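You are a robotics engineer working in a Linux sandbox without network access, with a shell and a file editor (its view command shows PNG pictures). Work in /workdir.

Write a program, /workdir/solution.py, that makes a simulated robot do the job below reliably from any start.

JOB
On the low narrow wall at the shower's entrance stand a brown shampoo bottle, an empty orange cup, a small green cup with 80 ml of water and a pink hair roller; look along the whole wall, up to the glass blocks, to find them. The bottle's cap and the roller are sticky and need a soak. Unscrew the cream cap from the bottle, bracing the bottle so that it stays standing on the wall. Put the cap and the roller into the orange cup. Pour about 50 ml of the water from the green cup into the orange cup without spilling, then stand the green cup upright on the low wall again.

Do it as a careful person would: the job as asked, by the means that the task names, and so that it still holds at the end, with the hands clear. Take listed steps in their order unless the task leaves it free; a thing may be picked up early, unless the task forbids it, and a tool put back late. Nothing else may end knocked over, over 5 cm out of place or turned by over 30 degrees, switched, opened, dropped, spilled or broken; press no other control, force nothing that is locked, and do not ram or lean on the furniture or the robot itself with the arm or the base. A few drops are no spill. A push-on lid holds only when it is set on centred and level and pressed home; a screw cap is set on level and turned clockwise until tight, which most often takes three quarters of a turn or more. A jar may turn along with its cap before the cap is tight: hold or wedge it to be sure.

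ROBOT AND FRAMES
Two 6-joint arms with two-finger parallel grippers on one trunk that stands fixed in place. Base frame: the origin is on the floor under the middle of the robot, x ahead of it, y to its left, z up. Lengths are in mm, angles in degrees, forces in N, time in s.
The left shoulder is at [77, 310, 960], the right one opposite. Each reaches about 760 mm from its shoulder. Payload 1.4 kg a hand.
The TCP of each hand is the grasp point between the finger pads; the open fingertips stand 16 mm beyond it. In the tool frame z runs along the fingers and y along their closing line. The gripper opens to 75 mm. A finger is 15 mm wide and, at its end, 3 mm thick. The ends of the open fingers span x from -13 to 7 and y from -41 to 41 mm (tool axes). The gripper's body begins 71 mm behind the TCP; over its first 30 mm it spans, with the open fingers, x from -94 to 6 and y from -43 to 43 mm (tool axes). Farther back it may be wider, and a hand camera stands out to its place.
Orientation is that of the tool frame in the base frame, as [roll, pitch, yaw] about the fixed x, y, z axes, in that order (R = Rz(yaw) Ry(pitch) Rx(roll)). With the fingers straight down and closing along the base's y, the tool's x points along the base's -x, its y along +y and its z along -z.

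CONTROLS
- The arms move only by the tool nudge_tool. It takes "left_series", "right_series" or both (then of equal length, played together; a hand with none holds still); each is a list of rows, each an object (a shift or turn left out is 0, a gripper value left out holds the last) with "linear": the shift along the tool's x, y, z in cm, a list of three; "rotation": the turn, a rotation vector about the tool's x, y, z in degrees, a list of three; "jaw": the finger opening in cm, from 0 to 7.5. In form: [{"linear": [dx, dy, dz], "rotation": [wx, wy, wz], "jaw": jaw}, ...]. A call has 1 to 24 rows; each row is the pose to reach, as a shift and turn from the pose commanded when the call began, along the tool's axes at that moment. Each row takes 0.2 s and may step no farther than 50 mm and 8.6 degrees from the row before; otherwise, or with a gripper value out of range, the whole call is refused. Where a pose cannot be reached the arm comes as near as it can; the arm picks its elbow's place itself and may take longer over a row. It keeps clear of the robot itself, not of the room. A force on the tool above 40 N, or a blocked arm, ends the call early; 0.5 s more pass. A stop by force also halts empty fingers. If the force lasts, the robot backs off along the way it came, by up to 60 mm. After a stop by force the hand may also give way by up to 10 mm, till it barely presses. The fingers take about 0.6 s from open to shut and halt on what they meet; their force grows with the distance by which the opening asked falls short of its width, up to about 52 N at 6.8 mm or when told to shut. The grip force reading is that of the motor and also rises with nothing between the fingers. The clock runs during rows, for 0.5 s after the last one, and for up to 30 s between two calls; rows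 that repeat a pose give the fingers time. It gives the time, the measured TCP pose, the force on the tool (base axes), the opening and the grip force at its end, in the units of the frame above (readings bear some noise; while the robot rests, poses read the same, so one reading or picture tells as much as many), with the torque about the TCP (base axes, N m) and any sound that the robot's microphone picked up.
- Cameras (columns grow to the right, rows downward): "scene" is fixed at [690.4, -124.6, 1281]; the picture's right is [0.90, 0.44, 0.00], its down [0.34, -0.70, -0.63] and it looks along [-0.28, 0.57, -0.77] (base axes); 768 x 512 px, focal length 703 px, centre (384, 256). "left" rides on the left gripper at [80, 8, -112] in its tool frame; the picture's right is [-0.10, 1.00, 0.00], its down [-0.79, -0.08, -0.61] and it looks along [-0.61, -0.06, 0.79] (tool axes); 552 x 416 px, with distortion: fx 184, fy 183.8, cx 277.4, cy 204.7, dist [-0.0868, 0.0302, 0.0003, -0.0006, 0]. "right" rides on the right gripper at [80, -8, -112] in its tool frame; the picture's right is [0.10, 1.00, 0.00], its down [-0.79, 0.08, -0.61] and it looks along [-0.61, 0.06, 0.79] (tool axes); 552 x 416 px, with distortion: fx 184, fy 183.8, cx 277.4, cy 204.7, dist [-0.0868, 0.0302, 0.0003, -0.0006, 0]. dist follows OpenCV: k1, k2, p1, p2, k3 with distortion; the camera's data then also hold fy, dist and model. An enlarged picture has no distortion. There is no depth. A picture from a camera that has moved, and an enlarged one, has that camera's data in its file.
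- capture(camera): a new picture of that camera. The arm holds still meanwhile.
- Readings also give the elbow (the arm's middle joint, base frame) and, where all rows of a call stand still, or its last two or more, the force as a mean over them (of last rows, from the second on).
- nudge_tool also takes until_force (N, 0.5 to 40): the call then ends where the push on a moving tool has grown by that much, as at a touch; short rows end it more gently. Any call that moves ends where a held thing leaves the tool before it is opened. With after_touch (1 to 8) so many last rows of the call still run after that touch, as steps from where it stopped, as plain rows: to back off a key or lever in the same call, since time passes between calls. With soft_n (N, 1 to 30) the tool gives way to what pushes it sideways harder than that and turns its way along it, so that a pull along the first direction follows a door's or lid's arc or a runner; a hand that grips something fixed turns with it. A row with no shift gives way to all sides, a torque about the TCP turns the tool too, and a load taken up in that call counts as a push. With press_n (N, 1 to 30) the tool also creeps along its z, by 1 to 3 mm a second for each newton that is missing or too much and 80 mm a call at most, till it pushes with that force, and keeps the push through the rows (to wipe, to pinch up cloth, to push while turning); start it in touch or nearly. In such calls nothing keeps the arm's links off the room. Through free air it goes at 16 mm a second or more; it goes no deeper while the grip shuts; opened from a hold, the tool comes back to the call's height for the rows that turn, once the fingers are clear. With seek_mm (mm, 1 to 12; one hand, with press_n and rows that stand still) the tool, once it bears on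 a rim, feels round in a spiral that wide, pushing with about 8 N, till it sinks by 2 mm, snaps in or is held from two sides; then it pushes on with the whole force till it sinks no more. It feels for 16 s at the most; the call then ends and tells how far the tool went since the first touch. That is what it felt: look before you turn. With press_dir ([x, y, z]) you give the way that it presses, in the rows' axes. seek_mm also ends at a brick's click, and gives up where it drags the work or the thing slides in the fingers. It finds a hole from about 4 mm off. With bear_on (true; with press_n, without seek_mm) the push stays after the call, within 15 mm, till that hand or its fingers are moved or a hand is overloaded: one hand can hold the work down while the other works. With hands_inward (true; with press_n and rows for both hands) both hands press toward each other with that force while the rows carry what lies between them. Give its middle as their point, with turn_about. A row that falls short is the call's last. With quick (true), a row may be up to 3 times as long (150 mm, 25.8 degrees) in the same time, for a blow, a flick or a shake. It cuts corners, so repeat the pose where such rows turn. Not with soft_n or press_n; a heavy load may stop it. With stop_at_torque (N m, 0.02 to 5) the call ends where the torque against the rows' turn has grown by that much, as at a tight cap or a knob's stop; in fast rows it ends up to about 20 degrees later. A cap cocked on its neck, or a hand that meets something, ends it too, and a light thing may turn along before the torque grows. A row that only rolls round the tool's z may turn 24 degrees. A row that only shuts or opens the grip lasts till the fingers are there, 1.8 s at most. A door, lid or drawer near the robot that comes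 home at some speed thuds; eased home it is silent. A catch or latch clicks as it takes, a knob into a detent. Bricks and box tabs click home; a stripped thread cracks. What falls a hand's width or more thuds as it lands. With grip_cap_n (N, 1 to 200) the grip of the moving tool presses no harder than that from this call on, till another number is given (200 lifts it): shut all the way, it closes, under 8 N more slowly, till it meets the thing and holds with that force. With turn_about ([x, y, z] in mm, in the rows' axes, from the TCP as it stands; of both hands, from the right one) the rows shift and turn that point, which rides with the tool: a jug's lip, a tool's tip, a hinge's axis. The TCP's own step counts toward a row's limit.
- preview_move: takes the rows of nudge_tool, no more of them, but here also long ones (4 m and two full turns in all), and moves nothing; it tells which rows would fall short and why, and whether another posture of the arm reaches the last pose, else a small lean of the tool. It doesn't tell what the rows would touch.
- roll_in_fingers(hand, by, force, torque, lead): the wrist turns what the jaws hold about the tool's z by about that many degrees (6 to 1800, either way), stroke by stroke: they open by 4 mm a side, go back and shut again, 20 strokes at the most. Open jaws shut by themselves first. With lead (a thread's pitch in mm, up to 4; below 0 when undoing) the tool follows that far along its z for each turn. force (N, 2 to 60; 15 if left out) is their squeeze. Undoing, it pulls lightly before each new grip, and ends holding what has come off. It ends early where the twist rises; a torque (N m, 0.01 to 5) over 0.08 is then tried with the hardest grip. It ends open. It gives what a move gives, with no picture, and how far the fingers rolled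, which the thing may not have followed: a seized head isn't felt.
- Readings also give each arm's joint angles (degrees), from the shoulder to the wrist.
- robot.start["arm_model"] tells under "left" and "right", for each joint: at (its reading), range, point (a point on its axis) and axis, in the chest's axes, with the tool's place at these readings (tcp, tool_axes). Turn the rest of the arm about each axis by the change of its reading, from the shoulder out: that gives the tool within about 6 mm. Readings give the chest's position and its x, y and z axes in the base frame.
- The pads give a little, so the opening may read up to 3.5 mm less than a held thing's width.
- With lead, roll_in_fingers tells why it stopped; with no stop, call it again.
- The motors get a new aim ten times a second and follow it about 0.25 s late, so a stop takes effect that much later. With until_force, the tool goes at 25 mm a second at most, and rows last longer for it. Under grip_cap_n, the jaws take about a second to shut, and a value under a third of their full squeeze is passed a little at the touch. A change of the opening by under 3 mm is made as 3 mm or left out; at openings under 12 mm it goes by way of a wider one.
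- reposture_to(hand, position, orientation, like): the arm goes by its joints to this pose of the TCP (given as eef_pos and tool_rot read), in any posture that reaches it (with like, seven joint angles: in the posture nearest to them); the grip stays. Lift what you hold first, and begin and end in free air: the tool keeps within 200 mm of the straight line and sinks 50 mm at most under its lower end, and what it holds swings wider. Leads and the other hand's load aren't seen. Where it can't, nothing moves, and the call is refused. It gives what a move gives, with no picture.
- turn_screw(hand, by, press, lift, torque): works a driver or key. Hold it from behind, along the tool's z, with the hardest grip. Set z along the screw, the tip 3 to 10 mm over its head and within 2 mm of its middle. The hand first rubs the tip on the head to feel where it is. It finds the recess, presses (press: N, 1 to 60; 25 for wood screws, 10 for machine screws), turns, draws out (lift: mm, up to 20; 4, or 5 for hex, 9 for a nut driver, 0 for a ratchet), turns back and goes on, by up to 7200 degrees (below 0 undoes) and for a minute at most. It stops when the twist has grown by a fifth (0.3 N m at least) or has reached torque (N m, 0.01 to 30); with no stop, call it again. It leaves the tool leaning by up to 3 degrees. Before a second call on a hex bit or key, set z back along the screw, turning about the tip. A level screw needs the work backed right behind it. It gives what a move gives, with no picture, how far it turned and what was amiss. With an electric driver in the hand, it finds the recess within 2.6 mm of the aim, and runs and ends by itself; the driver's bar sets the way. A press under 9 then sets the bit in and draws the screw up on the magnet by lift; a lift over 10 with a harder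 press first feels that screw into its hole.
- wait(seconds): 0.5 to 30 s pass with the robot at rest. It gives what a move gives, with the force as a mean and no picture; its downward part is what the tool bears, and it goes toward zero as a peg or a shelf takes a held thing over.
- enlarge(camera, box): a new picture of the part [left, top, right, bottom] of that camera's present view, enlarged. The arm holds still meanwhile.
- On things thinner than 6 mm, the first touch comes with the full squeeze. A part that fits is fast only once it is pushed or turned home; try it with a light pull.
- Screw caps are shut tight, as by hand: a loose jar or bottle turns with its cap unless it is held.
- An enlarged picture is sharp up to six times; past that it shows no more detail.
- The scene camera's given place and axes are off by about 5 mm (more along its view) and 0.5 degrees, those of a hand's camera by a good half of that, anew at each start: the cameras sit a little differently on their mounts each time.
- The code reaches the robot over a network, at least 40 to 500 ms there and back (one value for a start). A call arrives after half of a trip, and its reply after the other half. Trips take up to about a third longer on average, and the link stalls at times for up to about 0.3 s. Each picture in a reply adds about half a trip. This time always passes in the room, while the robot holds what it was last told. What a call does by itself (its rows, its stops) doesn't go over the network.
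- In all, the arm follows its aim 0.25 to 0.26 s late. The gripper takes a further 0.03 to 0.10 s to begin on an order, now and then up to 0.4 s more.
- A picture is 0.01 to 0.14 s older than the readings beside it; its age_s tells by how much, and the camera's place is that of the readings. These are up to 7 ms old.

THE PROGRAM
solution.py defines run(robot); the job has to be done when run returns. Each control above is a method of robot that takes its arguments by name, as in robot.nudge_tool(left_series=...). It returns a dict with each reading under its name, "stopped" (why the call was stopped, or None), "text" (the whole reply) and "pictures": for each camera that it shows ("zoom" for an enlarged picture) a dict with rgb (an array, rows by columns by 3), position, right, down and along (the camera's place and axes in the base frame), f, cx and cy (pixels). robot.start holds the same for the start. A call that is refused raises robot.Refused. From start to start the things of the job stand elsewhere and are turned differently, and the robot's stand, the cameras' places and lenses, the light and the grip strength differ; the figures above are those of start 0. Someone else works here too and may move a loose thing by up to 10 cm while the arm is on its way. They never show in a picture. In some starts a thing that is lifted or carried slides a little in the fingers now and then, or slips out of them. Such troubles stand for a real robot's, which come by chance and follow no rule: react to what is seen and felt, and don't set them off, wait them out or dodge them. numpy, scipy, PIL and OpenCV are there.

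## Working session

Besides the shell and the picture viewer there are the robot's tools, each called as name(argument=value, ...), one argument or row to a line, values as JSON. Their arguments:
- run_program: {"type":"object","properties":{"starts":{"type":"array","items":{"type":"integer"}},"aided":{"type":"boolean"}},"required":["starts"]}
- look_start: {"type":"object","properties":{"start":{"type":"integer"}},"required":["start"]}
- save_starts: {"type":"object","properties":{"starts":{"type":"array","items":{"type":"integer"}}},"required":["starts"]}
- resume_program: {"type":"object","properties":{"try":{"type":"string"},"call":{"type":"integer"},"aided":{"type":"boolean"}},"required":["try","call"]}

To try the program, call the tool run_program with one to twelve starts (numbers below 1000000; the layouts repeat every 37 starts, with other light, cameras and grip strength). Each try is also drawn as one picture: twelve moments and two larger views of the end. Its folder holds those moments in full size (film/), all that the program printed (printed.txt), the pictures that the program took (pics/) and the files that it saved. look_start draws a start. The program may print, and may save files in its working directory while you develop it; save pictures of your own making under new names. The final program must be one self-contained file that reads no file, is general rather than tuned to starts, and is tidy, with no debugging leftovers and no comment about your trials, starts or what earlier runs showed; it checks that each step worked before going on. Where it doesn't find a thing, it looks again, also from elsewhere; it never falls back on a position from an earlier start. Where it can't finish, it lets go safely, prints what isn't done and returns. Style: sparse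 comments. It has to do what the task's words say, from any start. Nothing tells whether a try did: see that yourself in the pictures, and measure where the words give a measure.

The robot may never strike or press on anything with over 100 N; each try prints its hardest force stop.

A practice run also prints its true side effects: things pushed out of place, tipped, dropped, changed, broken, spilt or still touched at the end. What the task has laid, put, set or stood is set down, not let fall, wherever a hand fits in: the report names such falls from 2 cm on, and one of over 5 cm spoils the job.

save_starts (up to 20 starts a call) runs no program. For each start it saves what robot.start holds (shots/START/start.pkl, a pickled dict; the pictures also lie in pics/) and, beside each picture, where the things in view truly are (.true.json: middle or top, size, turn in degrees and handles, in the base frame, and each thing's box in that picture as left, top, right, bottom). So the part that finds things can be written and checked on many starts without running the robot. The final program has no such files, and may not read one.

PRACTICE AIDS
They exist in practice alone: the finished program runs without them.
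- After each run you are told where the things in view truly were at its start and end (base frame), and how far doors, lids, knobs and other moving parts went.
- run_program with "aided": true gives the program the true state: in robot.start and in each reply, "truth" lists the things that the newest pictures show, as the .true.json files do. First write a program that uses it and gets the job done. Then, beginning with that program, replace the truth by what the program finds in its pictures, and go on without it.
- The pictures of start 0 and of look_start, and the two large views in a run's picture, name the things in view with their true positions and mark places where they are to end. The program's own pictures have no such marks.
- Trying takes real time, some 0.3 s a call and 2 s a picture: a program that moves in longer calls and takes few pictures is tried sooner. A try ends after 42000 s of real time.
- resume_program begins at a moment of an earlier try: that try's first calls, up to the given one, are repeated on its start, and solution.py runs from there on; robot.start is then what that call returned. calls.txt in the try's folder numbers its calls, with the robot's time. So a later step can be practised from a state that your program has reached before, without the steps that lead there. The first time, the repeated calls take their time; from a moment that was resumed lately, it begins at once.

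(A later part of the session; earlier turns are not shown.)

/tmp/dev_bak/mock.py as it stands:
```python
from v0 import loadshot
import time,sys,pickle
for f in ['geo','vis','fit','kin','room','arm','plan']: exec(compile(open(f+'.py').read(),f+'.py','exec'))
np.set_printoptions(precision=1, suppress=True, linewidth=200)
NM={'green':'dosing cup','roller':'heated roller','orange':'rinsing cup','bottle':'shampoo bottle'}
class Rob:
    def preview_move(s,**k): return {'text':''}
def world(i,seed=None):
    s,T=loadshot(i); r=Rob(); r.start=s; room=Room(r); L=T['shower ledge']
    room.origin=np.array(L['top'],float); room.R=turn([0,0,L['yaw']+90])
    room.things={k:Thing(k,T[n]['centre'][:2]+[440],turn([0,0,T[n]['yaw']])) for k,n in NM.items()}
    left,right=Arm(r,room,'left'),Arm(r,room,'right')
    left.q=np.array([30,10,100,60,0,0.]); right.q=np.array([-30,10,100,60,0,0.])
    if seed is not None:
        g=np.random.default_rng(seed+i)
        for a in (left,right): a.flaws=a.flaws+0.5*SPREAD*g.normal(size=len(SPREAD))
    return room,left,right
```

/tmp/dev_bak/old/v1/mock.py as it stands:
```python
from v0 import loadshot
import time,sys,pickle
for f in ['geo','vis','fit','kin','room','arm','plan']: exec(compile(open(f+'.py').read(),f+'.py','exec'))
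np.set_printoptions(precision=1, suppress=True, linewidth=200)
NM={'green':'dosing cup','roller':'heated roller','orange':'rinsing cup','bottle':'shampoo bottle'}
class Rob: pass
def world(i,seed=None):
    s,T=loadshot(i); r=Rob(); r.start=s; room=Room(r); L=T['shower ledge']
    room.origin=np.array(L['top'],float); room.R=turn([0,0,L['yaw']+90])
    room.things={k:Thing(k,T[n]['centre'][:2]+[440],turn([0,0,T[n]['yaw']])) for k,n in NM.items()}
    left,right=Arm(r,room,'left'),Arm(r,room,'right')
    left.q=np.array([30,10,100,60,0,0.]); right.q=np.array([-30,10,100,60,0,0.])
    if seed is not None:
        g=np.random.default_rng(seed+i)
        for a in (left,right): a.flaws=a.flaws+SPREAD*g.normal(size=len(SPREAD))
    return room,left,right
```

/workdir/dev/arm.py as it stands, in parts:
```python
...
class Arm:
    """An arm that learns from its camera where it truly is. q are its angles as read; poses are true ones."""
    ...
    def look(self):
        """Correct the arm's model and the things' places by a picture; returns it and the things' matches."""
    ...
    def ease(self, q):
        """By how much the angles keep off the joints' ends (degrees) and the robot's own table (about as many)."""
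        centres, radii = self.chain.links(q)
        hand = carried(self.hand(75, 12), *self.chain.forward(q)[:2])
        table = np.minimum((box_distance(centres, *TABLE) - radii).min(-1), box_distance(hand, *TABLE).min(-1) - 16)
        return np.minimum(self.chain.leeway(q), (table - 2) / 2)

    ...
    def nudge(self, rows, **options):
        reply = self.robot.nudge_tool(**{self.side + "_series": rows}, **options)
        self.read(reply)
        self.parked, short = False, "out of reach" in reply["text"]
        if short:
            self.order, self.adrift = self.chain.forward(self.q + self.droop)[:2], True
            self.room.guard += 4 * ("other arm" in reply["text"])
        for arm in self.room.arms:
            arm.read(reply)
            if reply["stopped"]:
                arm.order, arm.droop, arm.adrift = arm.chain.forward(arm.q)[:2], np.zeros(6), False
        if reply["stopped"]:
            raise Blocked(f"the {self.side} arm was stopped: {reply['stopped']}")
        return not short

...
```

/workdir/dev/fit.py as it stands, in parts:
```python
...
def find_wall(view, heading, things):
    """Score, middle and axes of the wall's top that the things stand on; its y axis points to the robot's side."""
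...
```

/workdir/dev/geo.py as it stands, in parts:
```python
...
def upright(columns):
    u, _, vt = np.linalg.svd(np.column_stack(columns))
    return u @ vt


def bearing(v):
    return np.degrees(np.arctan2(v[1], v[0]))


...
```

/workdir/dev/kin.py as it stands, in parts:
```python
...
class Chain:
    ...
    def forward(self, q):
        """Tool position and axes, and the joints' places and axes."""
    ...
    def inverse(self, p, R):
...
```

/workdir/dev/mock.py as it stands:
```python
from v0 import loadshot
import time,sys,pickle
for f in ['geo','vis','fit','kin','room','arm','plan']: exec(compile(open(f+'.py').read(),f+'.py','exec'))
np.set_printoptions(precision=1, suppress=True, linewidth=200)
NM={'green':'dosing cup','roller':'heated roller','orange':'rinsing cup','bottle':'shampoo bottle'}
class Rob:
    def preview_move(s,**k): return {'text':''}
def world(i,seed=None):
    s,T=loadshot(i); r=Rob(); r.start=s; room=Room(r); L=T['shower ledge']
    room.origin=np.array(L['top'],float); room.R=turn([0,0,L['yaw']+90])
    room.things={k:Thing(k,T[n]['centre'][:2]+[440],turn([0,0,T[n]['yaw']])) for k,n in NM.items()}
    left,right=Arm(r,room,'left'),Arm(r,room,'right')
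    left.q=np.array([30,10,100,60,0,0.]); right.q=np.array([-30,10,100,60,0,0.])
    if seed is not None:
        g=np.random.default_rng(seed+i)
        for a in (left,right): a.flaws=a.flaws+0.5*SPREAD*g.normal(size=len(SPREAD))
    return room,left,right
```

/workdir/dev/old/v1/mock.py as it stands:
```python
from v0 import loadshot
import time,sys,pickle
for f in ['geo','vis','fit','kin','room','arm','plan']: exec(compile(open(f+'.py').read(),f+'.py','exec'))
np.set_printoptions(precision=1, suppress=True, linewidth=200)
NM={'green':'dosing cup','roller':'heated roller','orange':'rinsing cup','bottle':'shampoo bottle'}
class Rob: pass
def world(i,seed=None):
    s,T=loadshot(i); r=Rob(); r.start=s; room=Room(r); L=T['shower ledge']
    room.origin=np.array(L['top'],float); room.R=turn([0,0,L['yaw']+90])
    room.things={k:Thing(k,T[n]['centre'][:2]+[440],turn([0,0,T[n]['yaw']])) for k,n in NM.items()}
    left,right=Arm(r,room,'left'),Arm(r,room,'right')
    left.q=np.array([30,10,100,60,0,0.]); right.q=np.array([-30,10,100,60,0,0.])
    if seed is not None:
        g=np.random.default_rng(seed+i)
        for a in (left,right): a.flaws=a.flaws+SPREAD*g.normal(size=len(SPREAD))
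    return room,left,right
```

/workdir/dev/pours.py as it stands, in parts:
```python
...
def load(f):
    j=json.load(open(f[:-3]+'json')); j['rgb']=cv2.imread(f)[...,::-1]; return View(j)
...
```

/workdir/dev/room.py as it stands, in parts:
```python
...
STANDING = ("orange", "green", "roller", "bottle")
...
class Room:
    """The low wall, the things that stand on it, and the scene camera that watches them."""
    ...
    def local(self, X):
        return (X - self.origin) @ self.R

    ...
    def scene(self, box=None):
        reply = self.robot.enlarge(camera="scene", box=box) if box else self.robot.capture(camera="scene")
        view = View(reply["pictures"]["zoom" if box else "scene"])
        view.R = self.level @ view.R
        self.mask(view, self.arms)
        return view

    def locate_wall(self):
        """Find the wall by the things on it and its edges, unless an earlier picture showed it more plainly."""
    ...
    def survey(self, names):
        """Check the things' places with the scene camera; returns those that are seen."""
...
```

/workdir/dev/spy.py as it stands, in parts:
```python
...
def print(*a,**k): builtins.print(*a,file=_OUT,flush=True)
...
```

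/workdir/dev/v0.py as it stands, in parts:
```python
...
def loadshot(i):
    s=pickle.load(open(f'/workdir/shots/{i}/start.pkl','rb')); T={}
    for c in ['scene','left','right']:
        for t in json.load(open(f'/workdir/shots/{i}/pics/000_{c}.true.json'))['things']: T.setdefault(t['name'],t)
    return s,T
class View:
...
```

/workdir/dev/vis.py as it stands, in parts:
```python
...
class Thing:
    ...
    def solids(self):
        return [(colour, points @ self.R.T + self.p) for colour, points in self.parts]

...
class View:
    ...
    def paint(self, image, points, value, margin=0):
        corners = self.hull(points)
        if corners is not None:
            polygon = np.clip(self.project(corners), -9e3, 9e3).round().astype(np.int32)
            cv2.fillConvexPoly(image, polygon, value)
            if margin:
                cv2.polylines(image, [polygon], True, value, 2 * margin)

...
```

```bash
cd /workdir/dev; cat plan.py
```

```text
HEADINGS = np.arange(0.0, 360, 10)
CAP_FOOT = 164.6
CAP_GRIP = 182.0
HOVER = 6.0
STEEPEN = 0.4
GAP = 11.0
PRESS = 4.5
OVERSHOOT = 6.0

# Least marks to ask of a plan, and what settling for them counts in shifts.
MARGINS = (7, 0), (3.5, 2), (0.5, 6)

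# Ways to hold the bottle, the firmest first: pitch, height, and how far the grasp point stays short of its axis.
STANCES = ((10, 95, 14), (10, 110, 20), (15, 95, 20), (20, 80, 20), (15, 110, 22), (20, 95, 24), (15, 122, 27),
           (20, 110, 27), (20, 120, 28), (22, 126, 30), (25, 130, 31), (28, 134, 32))

# Height of the grasp point, open and shut width of the fingers, their force, the mass, and the pitches that suit.
Grip = collections.namedtuple("Grip", "height opening width force mass pitches")
PITCHES = (90, 80, 100, 70, 110, 60, 120, 50, 130, 40, 30)
GRIPS = {"orange": Grip(80, 75, 66, 12, 0.05, PITCHES), "green": Grip(32, 75, 57, 32, 0.1, PITCHES),
         "bottle": Grip(180, 52, 31, 45, 0.28, PITCHES[:-1]),
         "roller": Grip(57, 58, 37, 20, 0.02, (90, 82, 98, 74, 106)), "cap": Grip(21, 50, 31, 20, 0.0, PITCHES[:5])}
BY_FLAT_SIDES, BY_NARROW_SIDES = Grip(132, 60, 41, 30, 0.28, PITCHES), Grip(136, 75, 68, 30, 0.28, PITCHES)

Grasp = collections.namedtuple("Grasp", "arm grip heading pitch")
Shift = collections.namedtuple("Shift", "mark grasp goal yaw lift turn_at")


def grips(thing, cap_tight, high=False):
    """Ways to take a thing: the grip, its headings, and what counts against it. A high carry wants a deep grasp."""
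    ways = [(GRIPS[thing.name], HEADINGS, 0)]
    if thing.name == "green":
        ways += [(GRIPS["green"]._replace(height=z), HEADINGS, drawback) for z, drawback in ((39, 3), (46, 9))]
    if thing.name == "bottle":
        lengthwise = bearing(thing.R[:, 0]) + np.array([0, 180])
        ways = [(GRIPS["bottle"], HEADINGS, 20 * high)] * cap_tight
        for grip, headings, drawback in (BY_FLAT_SIDES, lengthwise, 1), (BY_NARROW_SIDES, lengthwise + 90, 7):
            deep = grip._replace(height=114, pitches=(120, 130, 40, 30))
            ways += [(grip, headings, drawback + 1 + 5 * high), (deep, headings, drawback)]
    return ways


def among(room, *things):
    return supposing(room, things={**room.things, **{thing.name: thing for thing in things}})


def without(room, name):
    return supposing(room, things={key: thing for key, thing in room.things.items() if key != name})


def alone(arm):
    return supposing(arm.room, arms=[arm])


def holding(thing, arm, grip, heading, pitch):
    return supposing(arm, held=thing.into(thing.p + grip.height * UP, aim(heading, pitch)), opening=grip.width)


def backed(p, R, back, steepen=0.0):
    """A pose on the way in, that far back along the fingers, which there point down by more (degrees per mm)."""
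    R = R @ turn([0, steepen * back, 0])
    return p - back * R[..., 2], R


def rate(arm, stages, opening, **spare):
    """Marks for sets of tool poses (p, R), all of which the hand has to take; below 0 they won't do."""
    angles = [arm.solve(np.broadcast_to(p, R.shape[:-1]), R) for p, R in stages]
    marks = np.min([arm.ease(q) for q in angles], 0) - 3
    ease, gap = marks.copy(), np.full(marks.shape, 18.0)
    for q in angles:
        good = marks > 0
        if good.any():
            gap[good] = np.minimum(gap[good], arm.clearance(q[good], opening, **spare) - 3)
            marks[good] = np.minimum(gap[good], 2 * ease[good])
    return np.where(marks > 0, marks + 0.1 * np.minimum(ease, 20), -1)


def rate_grasps(thing, arm, grip, headings, pitch):
    p, R = thing.p + grip.height * UP, aim(headings, pitch)
    with among(arm.room, thing), supposing(arm, held=None), alone(arm):
        return rate(arm, [backed(p, R, back) for back in (0, 25, 55)] + [(p + 25 * UP, R)], grip.opening,
                    **{thing.name: 14}, wall=8 * (thing.name == "cap"))


def shift_poses(start, shift, yaw, turn_at):
    """Tool poses that shift a thing and turn it about the upright on the given part of the way."""
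    t = np.linspace(0, 1, int(max(np.linalg.norm(shift) / 12, abs(yaw) / 5)) + 3)
    turns = Rotation.from_rotvec(ramp(t, *turn_at)[:, None] * yaw * UP, degrees=True).as_matrix()
    return start[0] + t[:, None] * shift, turns @ start[1]


def in_between(room, thing, goal):
    low, high = sorted([room.along(thing), room.along(goal)])
    return [other for other in room.things.values() if other.name != thing.name and low < room.along(other) < high]


def plan_shift(room, goal, yaws, least):
    """The best way to take a thing to its goal, as low over the wall as may be, turning it by one of the yaws."""
    thing, choices = room.things[goal.name], []
    lift = max([HOVER] + [SIZES[other.name][3] + 28 for other in in_between(room, thing, goal)])
    for arm, (grip, headings, drawback) in itertools.product(room.arms, grips(thing, room.cap_tight, lift > HOVER)):
        headings, pitches = grid(headings, grip.pitches).T
        first = rate_grasps(thing, arm, grip, headings, pitches)
        headings, pitches, first = (values[first > least] for values in (headings, pitches, first))
        for yaw in yaws if len(first) else ():
            marks = np.minimum(first, rate_grasps(thing.moved(goal.p, yaw), arm, grip, headings + yaw, pitches))
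            choices += [Shift(mark - abs(pitch - 90) / 20 - abs(yaw) / 40 - drawback, Grasp(arm, grip, heading, pitch),
                              goal, yaw, lift, None)
                        for mark, heading, pitch in zip(marks, headings, pitches) if mark > least]
    drops = np.arange(0, lift - HOVER, 15)[:, None] * UP
    for choice in sorted(choices, key=lambda choice: -choice.mark)[:25]:
        arm, grip, heading, pitch = choice.grasp
        start = thing.p + (grip.height + lift) * UP, aim(heading, pitch)
        for turn_at in (0, 1), (0.5, 1), (0, 0.5), (0.3, 0.7):
            p, R = shift_poses(start, goal.p - thing.p, choice.yaw, turn_at)
            path = arm.solve(np.vstack([p, p[0] - drops, p[-1] - drops]),
                             np.vstack([R, R[[0, -1]].repeat(len(drops), 0)]))
            with without(room, thing.name), holding(thing, *choice.grasp), alone(arm):
                gaps = arm.clearance(path, wall=10)
            if arm.ease(path).min() > 2 and gaps.min() > min(3, gaps[0] - 0.5):
                return choice._replace(turn_at=turn_at)
    return None


def make_room(room, site, gaps, before=None, between=GAP):
    """New places that leave gaps on both sides of the site, with so many things toward the wall's free end."""
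    others = sorted((thing for thing in room.things.values() if thing.name != site.name), key=room.along)
    if before is None:
        before = sum(room.along(thing) < room.along(room.things[site.name]) for thing in others)
    goals = []
    for side, row, gap in zip((-1, 1), (others[:before][::-1], others[before:]), gaps):
        edge = np.max(side * room.local(surface(site))[:, 0]) + gap
        for thing in row:
            extent = side * (room.local(surface(thing))[:, 0] - room.along(thing))
            u = edge + extent.max()
            if side * room.along(thing) > u - 4:
                break
            if u > (225 if side < 0 else 205):
                return None
            goals.insert(0, thing.moved(room.spot(side * u, -8)))
            edge = u + extent.max() + between
    return goals


def astray(thing, home):
    return np.linalg.norm(thing.p - home.p) > 41 or abs(wrap(bearing(thing.R[:, 0]) - bearing(home.R[:, 0]))) > 23


def effort(room, homes, goals):
    """What it takes to bring things to the goals, and home again. Lifting one over another counts most."""
    total = 0
    for k, goal in enumerate(goals):
        thing = room.things[goal.name]
        with among(room, *goals[:k]):
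            total += 1 + np.linalg.norm(goal.p - thing.p) / 200 + 7 * bool(in_between(room, thing, goal))
        total += astray(goal, homes.get(goal.name, goal))
    return total


def cheapest_first(choices):
    """The (least mark, goals, ...) of choices (effort, goals, ...); small margins count as more effort."""
    distinct = {(np.array([goal.p for goal in choice[1]]).tobytes(), *choice[2:]): choice for choice in choices}
    ranked = [(choice[0] + extra, least, *choice[1:]) for choice in distinct.values() for least, extra in MARGINS]
    return [choice[1:] for choice in sorted(ranked, key=lambda choice: choice[0])]


def plan_shifts(room, goals, yaws, least):
    """Shifts to all the goals, one after the other; yaws are those of the last. None if one can't be done."""
    shifts = []
    for goal in goals:
        free = {"green": (0, -40, 40, -80, 80), "roller": (0, -40, 40)}.get(goal.name, (0,))
        with among(room, *goals[:len(shifts)]):
            shifts.append(plan_shift(room, goal, (yaws if goal is goals[-1] else None) or free, least))
        if shifts[-1] is None:
            return None
    return shifts


def plan_stroke(turner, bottle, least):
    """Sweep, pitch and first heading of a wide counter-clockwise turn that the hand can give the cap."""
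    p, choices = bottle.p + CAP_GRIP * UP, []
    for pitch in 90, 100, 110, 80:
        marks = rate(turner, [backed(p, aim(HEADINGS, pitch), back) for back in (0, 30)], 42, bottle=14)
        runs = np.minimum.accumulate([np.roll(marks, -n) for n in range(13)])
        runs[:3] = 0
        worth = np.where(runs > least, np.arange(13)[:, None] + np.minimum(runs, 8), 0) - abs(pitch - 90) / 8
        steps, first = np.unravel_index(worth.argmax(), worth.shape)
        choices.append((worth.max(), 10 * steps, pitch, HEADINGS[first]))
    return max(choices)[1:]


def brace_pose(bottle, heading, pitch, height, short):
    p = bottle.p + np.multiply.outer(height, UP) - aim(heading, 0)[..., 2] * np.asarray(short)[..., None]
    return p, aim(heading, pitch)


def plan_brace(holder, turner, bottle, headings, least):
    """A stance for holding the bottle by its flat sides while the other hand turns the cap, or None."""
    choices = np.array([(heading, *stance) for stance in STANCES for heading in headings])
    p, R = brace_pose(bottle, *choices.T)
    with without(holder.room, "bottle"), alone(holder):
        marks = rate(holder, [backed(p, R, back, STEEPEN) for back in (0, 25, 55)], 62)
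    q = holder.solve(p, R)
    marks[holder.ease(q + holder.give(PRESS, q)) < 1.5] = -1
    order = np.argsort(np.arange(len(marks)) // len(headings) / 2 - np.minimum(marks, 10))
    for k in order[marks[order] > least][:4]:
        placed = bottle.moved(bottle.p, wrap(choices[k, 0] - bearing(bottle.R[:, 0]), 180))
        with supposing(holder, q=holder.solve(p[k], R[k]), opening=40), among(holder.room, placed):
            if plan_stroke(turner, placed, 3 + least / 2)[0] >= 35 + 5 * least:
                return tuple(choices[k])
    return None


def plan_opening(room, homes, enough):
    """The shifts, as few and short as may be, that let both hands at the bottle; then the holder and its stance."""
    bottle, choices = room.things["bottle"], []
    for holder, turner in room.arms, room.arms[::-1]:
        heading = bearing(bottle.p - holder.chain.base)
        heading += wrap(bearing(bottle.R[:, 0]) - heading, 180)
        for offsets in [0], [-3, 3], [-6, 6]:
            stance = plan_brace(holder, turner, bottle, heading + np.array(offsets), enough)
            if stance:
                return [], holder, stance
        for u in range(-200, 200, 12):
            offset = (room.spot(u, 10) - holder.chain.base)[:2]
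            if not 400 < np.linalg.norm(offset) < 690:
                continue
            site = bottle.moved(room.spot(u, 10), wrap(bearing(offset) - bearing(bottle.R[:, 0]), 180))
            for gap, before, between in itertools.product((GAP, 35, 60, 95), range(4), (GAP, 25, 60)):
                goals = make_room(room, site, (gap, GAP), before, between)
                if goals is not None:
                    choices.append((effort(room, homes, goals + [site]), goals + [site], u, holder, turner))

    def plan(goals, holder, turner, least):
        headings = bearing(goals[-1].p - holder.chain.base) + np.arange(-25, 26, 5)
        with among(room, *goals):
            stance = plan_brace(holder, turner, goals[-1], headings, max(least, 2))
        shifts = stance and plan_shifts(room, goals, [wrap(stance[0] - bearing(bottle.R[:, 0]), 180)], least)
        return shifts and (shifts, holder, stance)

    @functools.cache
    def suits(u, *terms):
        with supposing(room, things={"bottle": bottle}):
            return plan([bottle.moved(room.spot(u, 10))], *terms)

    found = next(filter(None, (suits(u, *arms, least) and plan(goals, *arms, least)
                               for least, goals, u, *arms in cheapest_first(choices))), None)
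    cramped = not found or found[0][-1].mark < 0 and room.along(bottle) > 190
    retreat = cramped and plan_retreat(room, homes)
    if not (found or retreat):
        raise Trouble("there is no place where both hands get at the bottle")
    return (retreat, None, None) if retreat else found


def plan_retreat(room, homes):
    """Shifts that draw the bottle toward the wall's middle, from where it may be taken with another grasp."""
    bottle, choices = room.things["bottle"], []
    for way in 40, 70, 100:
        site = bottle.moved(room.spot(room.along(bottle) - way * np.sign(room.along(bottle))))
        goals = make_room(room, site, (35, 35))
        if goals is not None:
            choices.append((effort(room, homes, goals + [site]) + abs(way - 70) / 40, goals + [site]))
    for least, goals in cheapest_first(choices):
        shifts = plan_shifts(room, goals, (0, -20, 20), least)
        if shifts:
            return shifts
    return []


def plan_return(room, homes, name):
    """Shifts that bring a thing back, as near to its old place and bearing as the hand gets with ease."""
    thing, (u, v, _), choices = room.things[name], room.local(homes[name].p), []
    yaw = wrap(bearing(homes[name].R[:, 0]) - bearing(thing.R[:, 0]))
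    before = sum(room.along(other) < u for other in room.things.values() if other is not thing)
    for short, off in itertools.product((0, -15, 15, -26, 26, 35), (0, -10, 10, -19, 19) if name == "bottle" else [0]):
        site = thing.moved(room.spot(u - short, np.clip(v, -6, 6)), yaw + off)
        for goals in make_room(room, site, (GAP, GAP)), make_room(room, site, (GAP, GAP), before):
            if goals is not None and not astray(site, homes[name]):
                goals.append(site)
                choices.append((effort(room, homes, goals) + abs(short) / 30 + abs(off) / 15, goals, yaw + off))
    for least, goals, yaw in cheapest_first(choices):
        shifts = plan_shifts(room, goals, [yaw], least)
        if shifts:
            return shifts
    return []


def plan_access(room, homes, name, plan):
    """Shifts that take a thing's neighbours far enough off for the plan to be made, and that plan."""
    options = (make_room(room, room.things[name], gaps) for gaps in itertools.product((0, 30, 50, 75), (0, 45, 65, 90)))
    for least, goals in cheapest_first([(effort(room, homes, goals), goals) for goals in options if goals is not None]):
        with among(room, *goals):
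            found = plan(least)
        shifts = plan_shifts(room, goals, None, least) if found else None
        if shifts is not None:
            return shifts, found
    raise Trouble(f"no hand gets from the {name} to the orange cup")


def plan_dip(arm, floor, leans):
    """Marks and tool poses that bring the held thing as near to that floor in the orange cup as the fingers fit."""
    cup, opening, heights = arm.room.things["orange"], arm.opening + 6, np.arange(150, 50, -2.0)
    held, plans = surface(arm.held), []
    points = np.vstack([hand_points(round(opening)), held])
    for lean in leans:
        pitch = np.degrees(np.arctan2(-arm.held.R[2, 2], -arm.held.R[0, 2])) + lean
        R, choices = aim(0, pitch), []
        lowest = heights + (held @ R[2]).min()
        for aside in 0, -3, -6:
            gaps = cup.distance(cup.p + heights[:, None, None] * UP + [aside, 0, 0] + points @ R.T).min(1)
            k = max(np.argmin(np.r_[(gaps > 2.5) & (lowest > floor), False]) - 1, 0)
            choices.append((lowest[k] - aside / 4, aside, heights[k], max(112 - lowest[k], 40)))
        fall, aside, height, rise = min(choices)
        p, R = cup.p + height * UP + aside * aim(HEADINGS, 0)[..., 2], aim(HEADINGS, pitch)
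        with without(arm.room, cup.name), alone(arm):
            marks = rate(arm, [(p + k * rise * UP, R) for k in (0, 0.5, 1)], opening)
        worth = np.minimum(marks, 10) - (fall - floor) / 4 - abs(lean) / 1.5
        plans += [(worth[k], p[k], R[k], rise) for k in np.flatnonzero(marks > 0)]
    return plans


def water(level, tilt=0.0):
    """Millilitres in the green cup under a level that, with the cup tilted, meets its lowest side at that height."""
    z = np.arange(3.5, 60, 0.25)
    radius = 21.6 + 0.085 * z
    reach = 21.6 + 0.085 * level - (level - z) / np.tan(np.radians(tilt + 1e-6))
    angle = 2 * np.arccos(np.clip(reach / radius, -1, 1))
    return np.sum(radius ** 2 * (angle - np.sin(angle))) / 8000


def tilt_to_keep(volume):
    return next((tilt for tilt in np.arange(0, 76, 0.25) if water(60, tilt) <= volume), 76.0)


def pour_tilts(first, last):
    """Row by row, a brisk tip past the last tilt and back; a slow stream would run down the cup's outside."""
    peak = last + OVERSHOOT
    down = np.r_[np.arange(first + 6, peak - 15, 7), peak + np.arange(-12, 1, 2)]
    down = np.minimum(down, first + 7 * np.arange(1, len(down) + 1))
    return np.r_[down, np.arange(down[-1] - 6, first, -7), first]


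def stream_offset(top, toward):
    """How far beyond and left of the cup's middle to pour, so as to miss the raised edge of a leaning roller."""
    if np.linalg.norm(top) < 8.5:
        return 0, 0
    away = 15 * unit(top if unit(top) @ toward > 0.3 else -top)
    return max(away @ toward, 3), away @ np.cross(UP, toward)


def pour_poses(held, room, R, toward, tilts):
    """Tool poses that tip the held cup from upright (R) with its lip just over the orange cup's rim."""
    lip = held.p + 60 * held.R[:, 2] + 29.9 * toward @ R
    beyond, left = stream_offset(room.roller_top, toward)
    inset = np.interp(tilts, (0, 27, 45, 70), (-8, 17 + beyond, 24 + beyond, 28 + beyond))
    slope = np.radians(tilts + 5)
    rise = np.maximum((inset * np.cos(slope) + 5) / np.sin(slope), np.interp(tilts, (0, 60), (20, 4)))
    turns = Rotation.from_rotvec(tilts[:, None] * np.cross(UP, toward), degrees=True).as_matrix() @ R
    mouth = room.things["orange"].p + 95 * UP + left * np.cross(UP, toward)
    return mouth + np.minimum(rise, 68)[:, None] * UP + (inset - 34)[:, None] * toward - turns @ lip, turns


def nearest_grasp(marks, heading, least):
    marks = np.where(marks > least, np.minimum(marks, 12) - np.abs(wrap(HEADINGS - heading)) / 40, -99)
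    return marks.max(), HEADINGS[marks.argmax()]


def plan_pour(room, tilt, least):
    """The grasp on the green cup, the heading for pouring, and 0 to tip the cup ahead or 180 to tip it back."""
    green, choices = room.things["green"], []
    tilts = np.linspace(0, tilt + OVERSHOOT + 2, 7)
    for arm, (grip, _, drawback), pitch in itertools.product(room.arms, grips(green, False), PITCHES):
        first = rate_grasps(green, arm, grip, HEADINGS, pitch)
        for way in (0, 180) if first.max() > least else ():
            with without(room, "green"), holding(green, arm, grip, 0, pitch), alone(arm):
                poses = [pour_poses(arm.held, room, aim(heading, pitch), aim(heading + way, 0)[:, 2], tilts)
                         for heading in HEADINGS]
                marks = rate(arm, zip(*(np.swapaxes(part, 0, 1) for part in zip(*poses))), None, orange=10)
            for k in np.flatnonzero(marks > least):
                mark, heading = nearest_grasp(first, HEADINGS[k], least)
                mark += min(marks[k], 12) - drawback
                choices.append((mark, Grasp(arm, grip, heading, pitch), HEADINGS[k], way))
    return max(choices, key=lambda choice: choice[0])[1:] if choices else None


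def plan_drop(room, name, floor, least):
    """A grasp on a thing with which it can be lowered into the orange cup, or None."""
    thing, grip, choices = room.things[name], GRIPS[name], []
    for arm, pitch in itertools.product(room.arms, grip.pitches):
        first = rate_grasps(thing, arm, grip, HEADINGS, pitch)
        if first.max() > least:
            with without(room, name), holding(thing, arm, grip, 0, pitch):
                dips = plan_dip(arm, floor, [0])
            for dip, _, R, _ in dips:
                mark, heading = nearest_grasp(first, bearing(R[:, 1]) - 90, least)
                choices.append((mark + dip, Grasp(arm, grip, heading, pitch)))
    return max(choices, key=lambda choice: choice[0])[1] if choices else None


def plan_stand(arm, near, R, opening):
    """Marks, feet and tool axes for standing the held thing on a free part of the wall, if may be near that place."""
    u, yaws = grid(np.arange(-220, 201, 10), np.arange(-180, 180, 15)).T
    feet = arm.room.spot(u, -3)
    R = Rotation.from_rotvec(yaws[:, None] * UP, degrees=True).as_matrix() @ arm.upright_at(near, R)[1]
    p = feet - R @ arm.held.p
    with alone(arm):
        marks = rate(arm, [(p + height * UP, R) for height in (HOVER, 25)], None, wall=10)
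        with supposing(arm, held=None):
            marks = np.minimum(marks, rate(arm, [backed(p, R, back) for back in (0, 25, 55)], opening))
    worth = np.minimum(marks, 10) - np.linalg.norm(feet - near, axis=1) / 15 - np.abs(yaws) / 40
    return worth[marks > 0], feet[marks > 0], R[marks > 0]
```

```bash
cd /workdir/dev; cat > t_wh.py <<'E'
from mock import *
import glob,json,re
def pic(f):
    j=json.load(open(f[:-3]+'json')); j['rgb']=cv2.imread(f)[...,::-1]; return j
s0,T=loadshot(0)
for d in sorted(glob.glob('/workdir/runs/06[01]_*'))[int(sys.argv[1])::2]:
    if '282' in d: continue
    d+='/pics/'
    eye=np.array(json.load(open(d+'000_scene.json'))['position'])
    zs=sorted(glob.glob(d+'*zoom.png'))[:18]; sc=sorted(glob.glob(d+'*scene.png'))
    class Rb:
        start=s0; cur=None
        def capture(s,camera): return {'pictures':{'scene':pic(sc[-1])}}
        def enlarge(s,**k): return {'pictures':{'zoom':pic(s.cur)}}
    r=Rb(); room=Room(r); room.locate_wall()
    js=[json.load(open(f[:-3]+'json')) for f in zs]
    scz=[f for f,j in zip(zs,js) if np.linalg.norm(j['position']-eye)<1]
    r.cur=scz[1]; room.survey(STANDING)
    arms={}
    for side in 'right','left':
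        arm=Arm(r,room,side); room.arms=[]
        v=View(s0['pictures'][side]); p,R=arm.chain.forward(arm.q)[:2]; arms[side]=arm,(v.p-p)@R,R.T@v.R
    hand=[(f,j) for f,j in zip(zs,js) if np.linalg.norm(j['position']-eye)>1 and j['f']<400]
    out=[]
    for n,(f,j) in enumerate(hand[:6]):
        side=['right','left','right','right','left','left'][n]; arm,off,ax=arms[side]
        v=View(pic(f)); R=v.R@ax.T; arm.q=arm.chain.inverse(v.p-R@off,R); r.cur=f
        view,m=arm.look()
        if n<2: continue
        for thing in room.things.values():
            for _, points in thing.solids(): view.paint(view.free, points, 0, 2)
        sc_,mid,R=find_wall(view,bearing(room.R[:,0]),list(room.things.values()))
        out.append((side[0],sum(map(sound,m.values())),round(float(sc_),1),*room.local(mid)[:2].round().astype(int).tolist()) if R is not None else None)
    print(d[-18:-6],round(room.wall_score,1),out,flush=True)
E
(python3 t_wh.py 0 > /tmp/ws0.txt 2>&1 & python3 t_wh.py 1 > /tmp/ws1.txt 2>&1; wait); cat /tmp/ws0.txt /tmp/ws1.txt
```

```text
060_start201 10.9 [('r', 2, 4.1, -2, 1), ('r', 4, 7.5, -1, -3), ('l', 4, 8.9, -1, 0), ('l', 2, 2.7, -1, 1)]
060_start222 8.6 [('r', 4, 6.3, 2, 2), ('r', 4, 8.5, 2, 1), ('l', 4, 9.7, 2, 3), ('l', 3, 4.1, 4, 0)]
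060_start231 9.0 [('r', 2, 5.8, -3, 4), ('r', 4, 5.1, -3, -1), ('l', 3, 3.7, -20, 3), ('l', 4, 5.8, -1, 4)]
060_start244 12.5 [('r', 2, 6.2, -3, 4), ('r', 4, 7.8, -2, 3), ('l', 3, 4.1, -17, 5), ('l', 4, 6.9, -1, 5)]
060_start255 12.2 [('r', 4, 2.9, 100, 2), ('r', 4, 6.3, -2, 4), ('l', 4, 9.7, -3, 3), ('l', 4, 3.4, 3, 5)]
061_start259 10.0 [('r', 4, 6.5, 0, 1), ('r', 4, 8.5, 0, -1), ('l', 4, 9.5, 0, 0), ('l', 3, 4.6, -2, 0)]
061_start262 10.9 [('r', 3, 5.8, -4, 4), ('r', 3, 3.9, -2, 4), ('l', 3, 6.1, 3, 3), ('l', 3, 5.5, 3, 5)]
061_start267 7.6 [('r', 2, 6.4, -2, 4), ('r', 4, 4.9, -3, 3), ('l', 3, 4.6, 0, 7), ('l', 4, 6.5, -1, 7)]
061_start276 6.8 [('r', 4, 7.0, -1, 0), ('r', 4, 4.8, 2, 2), ('l', 4, 8.6, 3, 2), ('l', 4, 6.1, 4, 3)]
061_start290 9.9 [('r', 4, 6.5, -3, 2), ('r', 4, 5.5, -1, 1), ('l', 3, 3.7, -19, 2), ('l', 4, 5.6, 1, 4)]
060_start205 11.6 [('r', 3, 5.8, -2, 2), ('r', 3, 6.3, -1, 2), ('l', 4, 8.5, 1, 3), ('l', 3, 3.5, 1, 3)]
060_start227 8.7 [('r', 4, 7.7, -1, 3), ('r', 3, 3.8, 1, 0), ('l', 3, 3.9, 4, 4), ('l', 3, 4.6, 3, 1)]
060_start236 11.4 [('r', 2, 6.9, -1, 3), ('r', 4, 8.4, 0, 2), ('l', 2, 4.4, 5, 3), ('l', 3, 6.7, 3, 3)]
060_start251 9.4 [('r', 2, 6.1, -2, 4), ('r', 4, 7.5, -1, 4), ('l', 3, 6.7, 0, 4), ('l', 3, 5.8, 1, 4)]
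060_start256 8.9 [('r', 4, 7.4, -2, 2), ('r', 3, 3.4, -1, 1), ('l', 3, 5.6, 3, 4), ('l', 3, 7.5, 1, 4)]
061_start260 11.2 [('r', 4, 6.2, 0, 4), ('r', 3, 3.9, 2, 4), ('l', 3, 4.0, 4, 3), ('l', 3, 4.2, 1, 2)]
061_start265 8.7 [('r', 2, 7.7, -3, 3), ('r', 4, 3.4, 5, -2), ('l', 3, 3.5, -24, 1), ('l', 4, 7.1, -4, 4)]
061_start270 9.8 [('r', 2, 5.3, -3, 3), ('r', 4, 4.7, 1, 1), ('l', 3, 3.5, -4, 6), ('l', 4, 2.7, 73, 4)]
061_start278 7.8 [('r', 4, 5.0, 1, 2), ('r', 4, 4.5, 1, 4), ('l', 3, 4.1, 4, 2), ('l', 4, 5.3, 4, 4)]
061_start287 6.1 [('r', 4, 5.7, -3, 3), ('r', 4, 7.7, -1, 3), ('l', 3, 5.6, 1, 5), ('l', 3, 6.4, -2, 5)]
061_start295 13.0 [('r', 4, 2.9, -1, 0), ('r', 3, 3.6, -2, 1), ('l', 4, 4.4, -1, 1), ('l', 2, 2.3, 1, 0)]
```

```bash
cd /workdir/runs/061_start276; awk '{printf "%s:%s:%s ", $1,$2,$4}' calls.txt | sed 's/nudge_tool/n/g; s/enlarge/E/g; s/preview_move/pv/g' | fold -w 220; echo; cd ../../dev; cat > t_pose.py <<'E'
from mock import *
import glob,json
d=glob.glob(f'/workdir/runs/{sys.argv[1]}')[0]+'/pics/'; side=sys.argv[2]; lo,hi=int(sys.argv[3]),int(sys.argv[4])
s0,T=loadshot(0); r=Rob(); r.start=s0; room=Room(r); arm=Arm(r,room,side)
v=View(s0['pictures'][side]); p,R=arm.chain.forward(arm.q)[:2]; off,ax=(v.p-p)@R,R.T@v.R
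eye=np.array(json.load(open(d+'000_scene.json'))['position'])
for f in sorted(glob.glob(d+'*.json')):
    n=int(f[len(d):].split('_')[0])
    if not lo<=n<=hi: continue
    j=json.load(open(f))
    if np.linalg.norm(j['position']-eye)<1: print(f[len(d):-5],'scene',round(j['f'])); continue
    R=upright([j['right'],j['down'],j['along']])@ax.T; p=j['position']-R@off; q=arm.chain.inverse(p,R)
    print(f[len(d):-5],round(j['f']),'p',p,'z',R[:,2].round(2).tolist(),'q',q,'ease',round(float(arm.ease(q)),1))
E
python3 t_pose.py 061_start276 left 60 200; cat kin.py
```

```text
1:0.1:capture 2:1.1:E 3:1.8:E 4:2.1:E 5:3.1:pv 6:8.3:n 7:8.4:E 8:8.6:E 9:9.6:pv 10:13.0:n 11:13.1:capture 12:14.0:E 13:14.7:pv 14:19.9:n 15:25.1:n 16:30.3:n 17:30.3:E 18:30.5:E 19:31.0:pv 20:35.4:n 21:39.8:n 22:39.9:E 23
:40.1:E 24:42.0:pv 25:46.0:n 26:50.0:n 27:53.9:n 28:54.2:pv 29:57.6:n 30:61.0:n 31:61.0:E 32:61.2:E 33:62.0:pv 34:64.8:n 35:64.8:E 36:65.0:E 37:74.4:n 38:74.5:pv 39:78.5:n 40:78.5:E 41:78.9:E 42:79.3:pv 43:81.9:n 44:82.0
:E 45:83.4:n 46:84.4:n 47:85.4:n 48:86.4:n 49:86.4:E 50:88.8:n 51:89.7:n 52:90.7:n 53:90.8:E 54:92.9:n 55:93.9:n 56:94.9:n 57:95.8:n 58:95.9:E 59:97.4:n 60:98.4:n 61:99.4:n 62:100.3:n 63:102.3:n 64:103.9:n 65:104.9:n 66:
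105.9:n 67:106.0:E 68:108.3:n 69:108.4:E 70:109.9:n 71:110.0:E 72:111.5:n 73:113.0:n 74:114.6:n 75:116.8:n 76:118.2:n 77:118.2:pv 78:121.0:n 79:121.1:E 80:121.5:E 81:123.1:n 82:123.2:pv 83:127.8:n 84:132.4:n 85:132.4:E 8
6:132.8:E 87:133.3:pv 88:135.7:n 89:135.7:E 90:137.2:n 91:137.3:E 92:139.6:n 93:140.6:n 94:140.7:E 95:142.7:n 96:143.7:n 97:144.7:n 98:145.7:n 99:146.6:n 100:146.7:E 101:148.4:n 102:149.4:n 103:150.4:n 104:151.4:n 105:15
2.3:n 106:154.3:n 107:156.1:n 108:158.3:n 109:159.8:wait 110:159.9:E 111:160.2:E 112:162.5:n 113:164.7:n 114:166.3:wait 115:166.3:E 116:167.8:n 117:170.0:n 118:171.5:wait 119:171.6:E 120:173.0:n 121:175.2:n 122:176.8:wai
t 123:176.8:E 124:178.3:n 125:180.4:n 126:182.0:wait 127:182.1:E 128:183.5:n 129:185.6:n 130:187.2:wait 131:187.3:E 132:188.7:n 133:190.9:n 134:192.4:wait 135:192.5:E 136:193.9:n 137:196.1:n 138:197.7:wait 139:197.8:E 14
0:199.2:n 141:201.4:n 142:202.9:wait 143:203.0:E 144:204.4:n 145:206.6:n 146:208.1:wait 147:208.2:E 148:209.7:n 149:211.9:n 150:213.4:wait 151:213.5:E 152:214.9:n 153:217.1:n 154:218.7:wait 155:219.8:n 156:222.0:n 157:22
3.6:wait 158:224.8:n 159:226.9:n 160:228.5:wait 161:229.7:n 162:231.9:n 163:233.4:wait 164:234.6:n 165:236.8:n 166:238.4:wait 167:239.6:n 168:241.7:n 169:243.3:wait 170:244.5:n 171:246.7:n 
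060_zoom 173 p [475.4 255.4 571.8] z [0.01, -0.05, -1.0] q [-10.9  76.4  82.9  19.3  -2.9  78.2] ease 38.8
065_zoom 173 p [477.2 255.  542.6] z [0.01, -0.05, -1.0] q [-10.9  82.4  77.7  18.5  -2.7  77.9] ease 35.4
071_zoom 173 p [477.1 254.8 517.3] z [0.02, -0.05, -1.0] q [-11.   87.5  73.4  17.6  -2.7  78. ] ease 30.5
082_zoom 173 p [477.4 254.5 523.4] z [0.02, -0.05, -1.0] q [-10.9  86.3  74.3  17.9  -2.9  77.6] ease 31.7
084_zoom 173 p [502.9 276.1 524.5] z [0.02, -0.05, -1.0] q [-7.7 89.3 65.7 23.3 -2.7 80.6] ease 28.7
086_zoom 173 p [502.5 278.  523.7] z [0.02, -0.04, -1.0] q [-7.6 89.5 65.4 23.7 -2.4 81. ] ease 28.5
096_zoom 173 p [501.  277.8 569.6] z [0.01, -0.05, -1.0] q [-7.6 80.4 72.9 26.  -2.5 81.2] ease 36.5
097_zoom scene 1072
103_zoom scene 1072
104_zoom 173 p [597.  429.5 668.6] z [0.66, 0.41, -0.62] q [  9.8  66.2  94.5 -29.9  17.  -17.2] ease 44.3
108_zoom scene 1072
110_zoom 173 p [595.5 429.5 593.6] z [0.66, 0.41, -0.63] q [  9.9  80.5  85.5 -35.1  16.6 -17. ] ease 36.5
113_zoom 173 p [614.  442.5 573.9] z [0.67, 0.41, -0.62] q [ 10.9  87.1  74.6 -31.3  16.  -15.4] ease 30.9
120_zoom 173 p [630.6 451.3 558.6] z [0.67, 0.41, -0.62] q [ 11.7  93.1  63.6 -26.3  15.4 -15.4] ease 24.9
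132_zoom scene 1072
133_zoom 173 p [635.1 458.1 553.2] z [0.67, 0.42, -0.61] q [ 12.   95.6  59.7 -25.5  16.1 -15.2] ease 22.4
137_zoom scene 1072
142_zoom scene 1072
146_zoom scene 1072
151_zoom scene 1072
155_zoom scene 1072
160_zoom scene 1072
164_zoom scene 1072
169_zoom scene 1072
173_zoom scene 1072
178_zoom scene 1072
def hand_solids(opening):
    """Convex pieces of the hand in its tool frame."""
    solids = [grid((-94, 6.5), (-43, 43), (-86, -62)), grid((-94, -72), (-12, 12), (-107, -86)),
              lathe((-192, 29), (-86, 29)) + [-44.5, 0, 0]]
    for side in (1, -1):
        for profile in ([(6.5, 16, 3), (-6.5, 16, 3), (6.5, -10, 7), (-29, -10, 7)],
                        [(6.5, -10, 7), (-29, -10, 7), (6.5, -50, 22), (-68, -50, 22)],
                        [(6.5, -50, 22), (-58, -40, 18), (-94, -52, 22), (-94, -70, 22), (6.5, -70, 22)]):
            solids.append(np.array([(x, side * (opening / 2 + k * thick), z)
                                    for x, z, thick in profile for k in (0, 1)]))
    return solids


def finger_outlines(opening):
    """The fingers as the hand's camera sees them; a level is (z, far x, inner y, outer y)."""
    levels = (16, -6.5, 0.03, 1.82), (-12, -31, 0.48, 6.95), (-40, -58, 1.5, 18.7)
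    return [("dark", np.array([(x, side * (opening / 2 + y), z)
                               for z, far, *ys in pair for x in (6.5, far) for y in ys]))
            for side in (1, -1) for pair in itertools.pairwise(levels)]


@functools.lru_cache
def hand_points(opening):
    """Points strewn over the hand's surface, with its camera."""
    points, camera = [], [grid((68, 100), (-19, 19), (-134, -101)), grid((-15, 70), (-12, 12), (-124, -114))]
    for solid in hand_solids(opening) + camera:
        hull = ConvexHull(solid)
        for corners in solid[hull.simplices]:
            n = int(np.linalg.norm(corners - np.roll(corners, 1, 0), axis=1).max() / 8) + 1
            points += [np.array([i, j, n - i - j]) @ corners / n for i in range(n + 1) for j in range(n + 1 - i)]
    points = np.array(points)
    cell = np.where(points[:, 2:] > -30, 5, 13)
    order = np.argsort(-np.linalg.norm(points - [-25, 0, -60], axis=1))
    return points[order][np.unique(np.c_[np.floor(points / cell), cell][order], axis=0, return_index=True)[1]]


class Chain:
    """Closed-form kinematics. The angles are heading, shoulder, elbow, wrist pitch, wrist swing and roll."""

    def __init__(self, model, chest):
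        at, point = model["at"], np.array(model["point"]) + chest
        axes = np.array(model["tool_axes"])
        self.base = np.r_[point[0, :2], point[1, 2]]
        self.lead = np.linalg.norm(point[1] - self.base)
        self.upper = np.linalg.norm(point[3] - point[1])
        fore = point[4] - point[3]
        self.fore = np.linalg.norm(fore)
        self.crook = at[1] + at[3] - np.degrees(np.arccos(fore[2] / self.fore))
        swing_axis = np.array(model["axis"][5])
        wrist = point[5] + swing_axis * ((point[4] - point[5]) @ swing_axis)
        self.wrist = np.linalg.norm(wrist - point[4])
        self.tool = axes @ (np.array(model["tcp"]) + chest - wrist) * [1, 0, 1]
        span = np.array(model["range"])
        self.low = np.r_[-110, span[1, 0], self.crook + 21, span[4, 0], span[5, 0] - 90, span[6, 0]]
        self.high = np.r_[110, span[1, 1], span[3, 1], span[4, 1], span[5, 1] - 90, span[6, 1]]

    @staticmethod
    def plane(heading):
        ahead = np.stack([np.cos(heading), np.sin(heading), 0 * heading], -1)
        return ahead, np.cross(UP, ahead), lambda a: ahead * np.sin(a)[..., None] + UP * np.cos(a)[..., None]

    def forward(self, q):
        """Tool position and axes, and the joints' places and axes."""
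        heading, shoulder, elbow, pitch, swing, roll = np.moveaxis(np.radians(q), -1, 0)
        ahead, left, along = self.plane(heading)
        S = self.base + self.lead * ahead
        E = S + self.upper * along(shoulder)
        K = E + self.fore * along(shoulder + elbow - np.radians(self.crook))
        d, n = along(shoulder + elbow + pitch), along(shoulder + elbow + pitch + np.pi / 2)
        W = K + self.wrist * d
        z = d * np.cos(swing)[..., None] + left * np.sin(swing)[..., None]
        x = n * np.cos(roll)[..., None] + np.cross(z, n) * np.sin(roll)[..., None]
        R = np.stack([x, np.cross(z, x), z], -1)
        places = np.stack([self.base + 0 * S, S, E, K, W, W], -2)
        return W + R @ self.tool, R, places, np.stack([UP + 0 * S, left, left, left, -n, z], -2)

    def inverse(self, p, R):
        W = p - R @ self.tool - self.base
        heading = np.arctan2(W[..., 1], W[..., 0])
        ahead, left, along = self.plane(heading)
        x, z = R[..., 0], R[..., 2]
        dot = lambda a, b: (a * b).sum(-1)
        swing = np.arcsin(np.clip(dot(z, left), -1, 1))
        tilt = np.pi + np.arctan2(-dot(z, ahead), -z[..., 2])
        n = along(tilt + np.pi / 2)
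        roll = np.arctan2(dot(x, np.cross(z, n)), dot(x, n))
        K = W - self.wrist * along(tilt) - self.lead * ahead
        cosine = (dot(K, K) - self.upper ** 2 - self.fore ** 2) / (2 * self.upper * self.fore)
        bend = np.arccos(np.clip(cosine, -1, 1))
        shoulder = np.arctan2(dot(K, ahead), K[..., 2]) - np.arctan2(
            self.fore * np.sin(bend), self.upper + self.fore * np.cos(bend))
        elbow = bend + np.radians(self.crook)
        return np.degrees(np.stack([heading, shoulder, elbow, tilt - shoulder - elbow, swing, roll], -1))

    def leeway(self, q):
        """By how many degrees the angles keep inside their ranges."""
        return np.minimum(q - self.low, self.high - q).min(-1)

    def torques(self, q, load):
        """What gravity asks of each joint (N m) with that load (kg) in the fingers."""
        p, R, places, axes = self.forward(q)
        E, K, W = (places[..., i, :] for i in (2, 3, 4))
        masses = ((p, load, 6), (p + R @ [-40, 0, -115], 1.0, 6), (W, 0.4, 4), (K, 0.5, 3), ((E + K) / 2, 0.5, 3),
                  (E, 1.2, 2))
        levers = np.cross(axes, UP)
        return sum(9.81e-3 * mass * ((X[..., None, :] - places) * levers).sum(-1) * (np.arange(6) < joints)
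                   for X, mass, joints in masses)

    def links(self, q):
        """Centres and radii of balls that fill the arm's links, as wide as the robot's own guard takes them."""
        _, _, places, axes = self.forward(q)
        S, E, K, W = (places[..., i, :] for i in (1, 2, 3, 4))
        left, back = axes[..., 1, :], -axes[..., 4, :]
        knee = E - 55 * np.cross(left, unit(K - E))
        housings = (E, 20, 40), (knee + 0.15 * (K - knee), 45, 43), (knee + 0.29 * (K - knee), 18, 34), (K, 9, 43)
        balls = [(centre + side * half * left, radius) for centre, half, radius in housings for side in (1, -1)]
        balls += [(S + k * (E - S), 39) for k in np.linspace(0.25, 0.85, 6)] + [(knee, 36)]
        balls += [(knee + k * (K - knee), 37) for k in np.linspace(0.43, 0.85, 4)]
        balls += [((K + W) / 2 - 45 * back, 33), (W - 30 * back, 37), (W - 59 * back, 39)]
        return np.stack([b[0] for b in balls], -2), np.array([b[1] for b in balls], float)


def aim(heading, pitch, roll=0.0):
    """Tool axes with the fingers pointing toward heading, pitch degrees below level, the camera underneath."""
    angles = np.stack(np.broadcast_arrays(heading, 90.0 + np.asarray(pitch), roll), -1)
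    return Rotation.from_euler("ZYZ", angles.reshape(-1, 3), degrees=True).as_matrix().reshape(
        angles.shape[:-1] + (3, 3))


def surface(thing):
    """Points over the outside of a thing."""
    rings = [points.reshape(-1, 32, 3)[:, ::2] for _, points in thing.solids()]
    return np.vstack([np.linspace(a, b, int(np.linalg.norm(b[0] - a[0]) / 12) + 2).reshape(-1, 3)
                      for ring in rings for a, b in itertools.pairwise(ring)])
```

```bash
cd /workdir/runs/061_start276/pics; python3 -c "
import cv2,numpy as np
L=lambda n:cv2.resize(cv2.imread(f'{n:03d}_zoom.png'),(520,392))
cv2.imwrite('/tmp/p.png',np.vstack([np.hstack([L(n) for n in r]) for r in ((104,110,113),(120,133,108),(103,132,178))]))"
```

```text
(no output)
```

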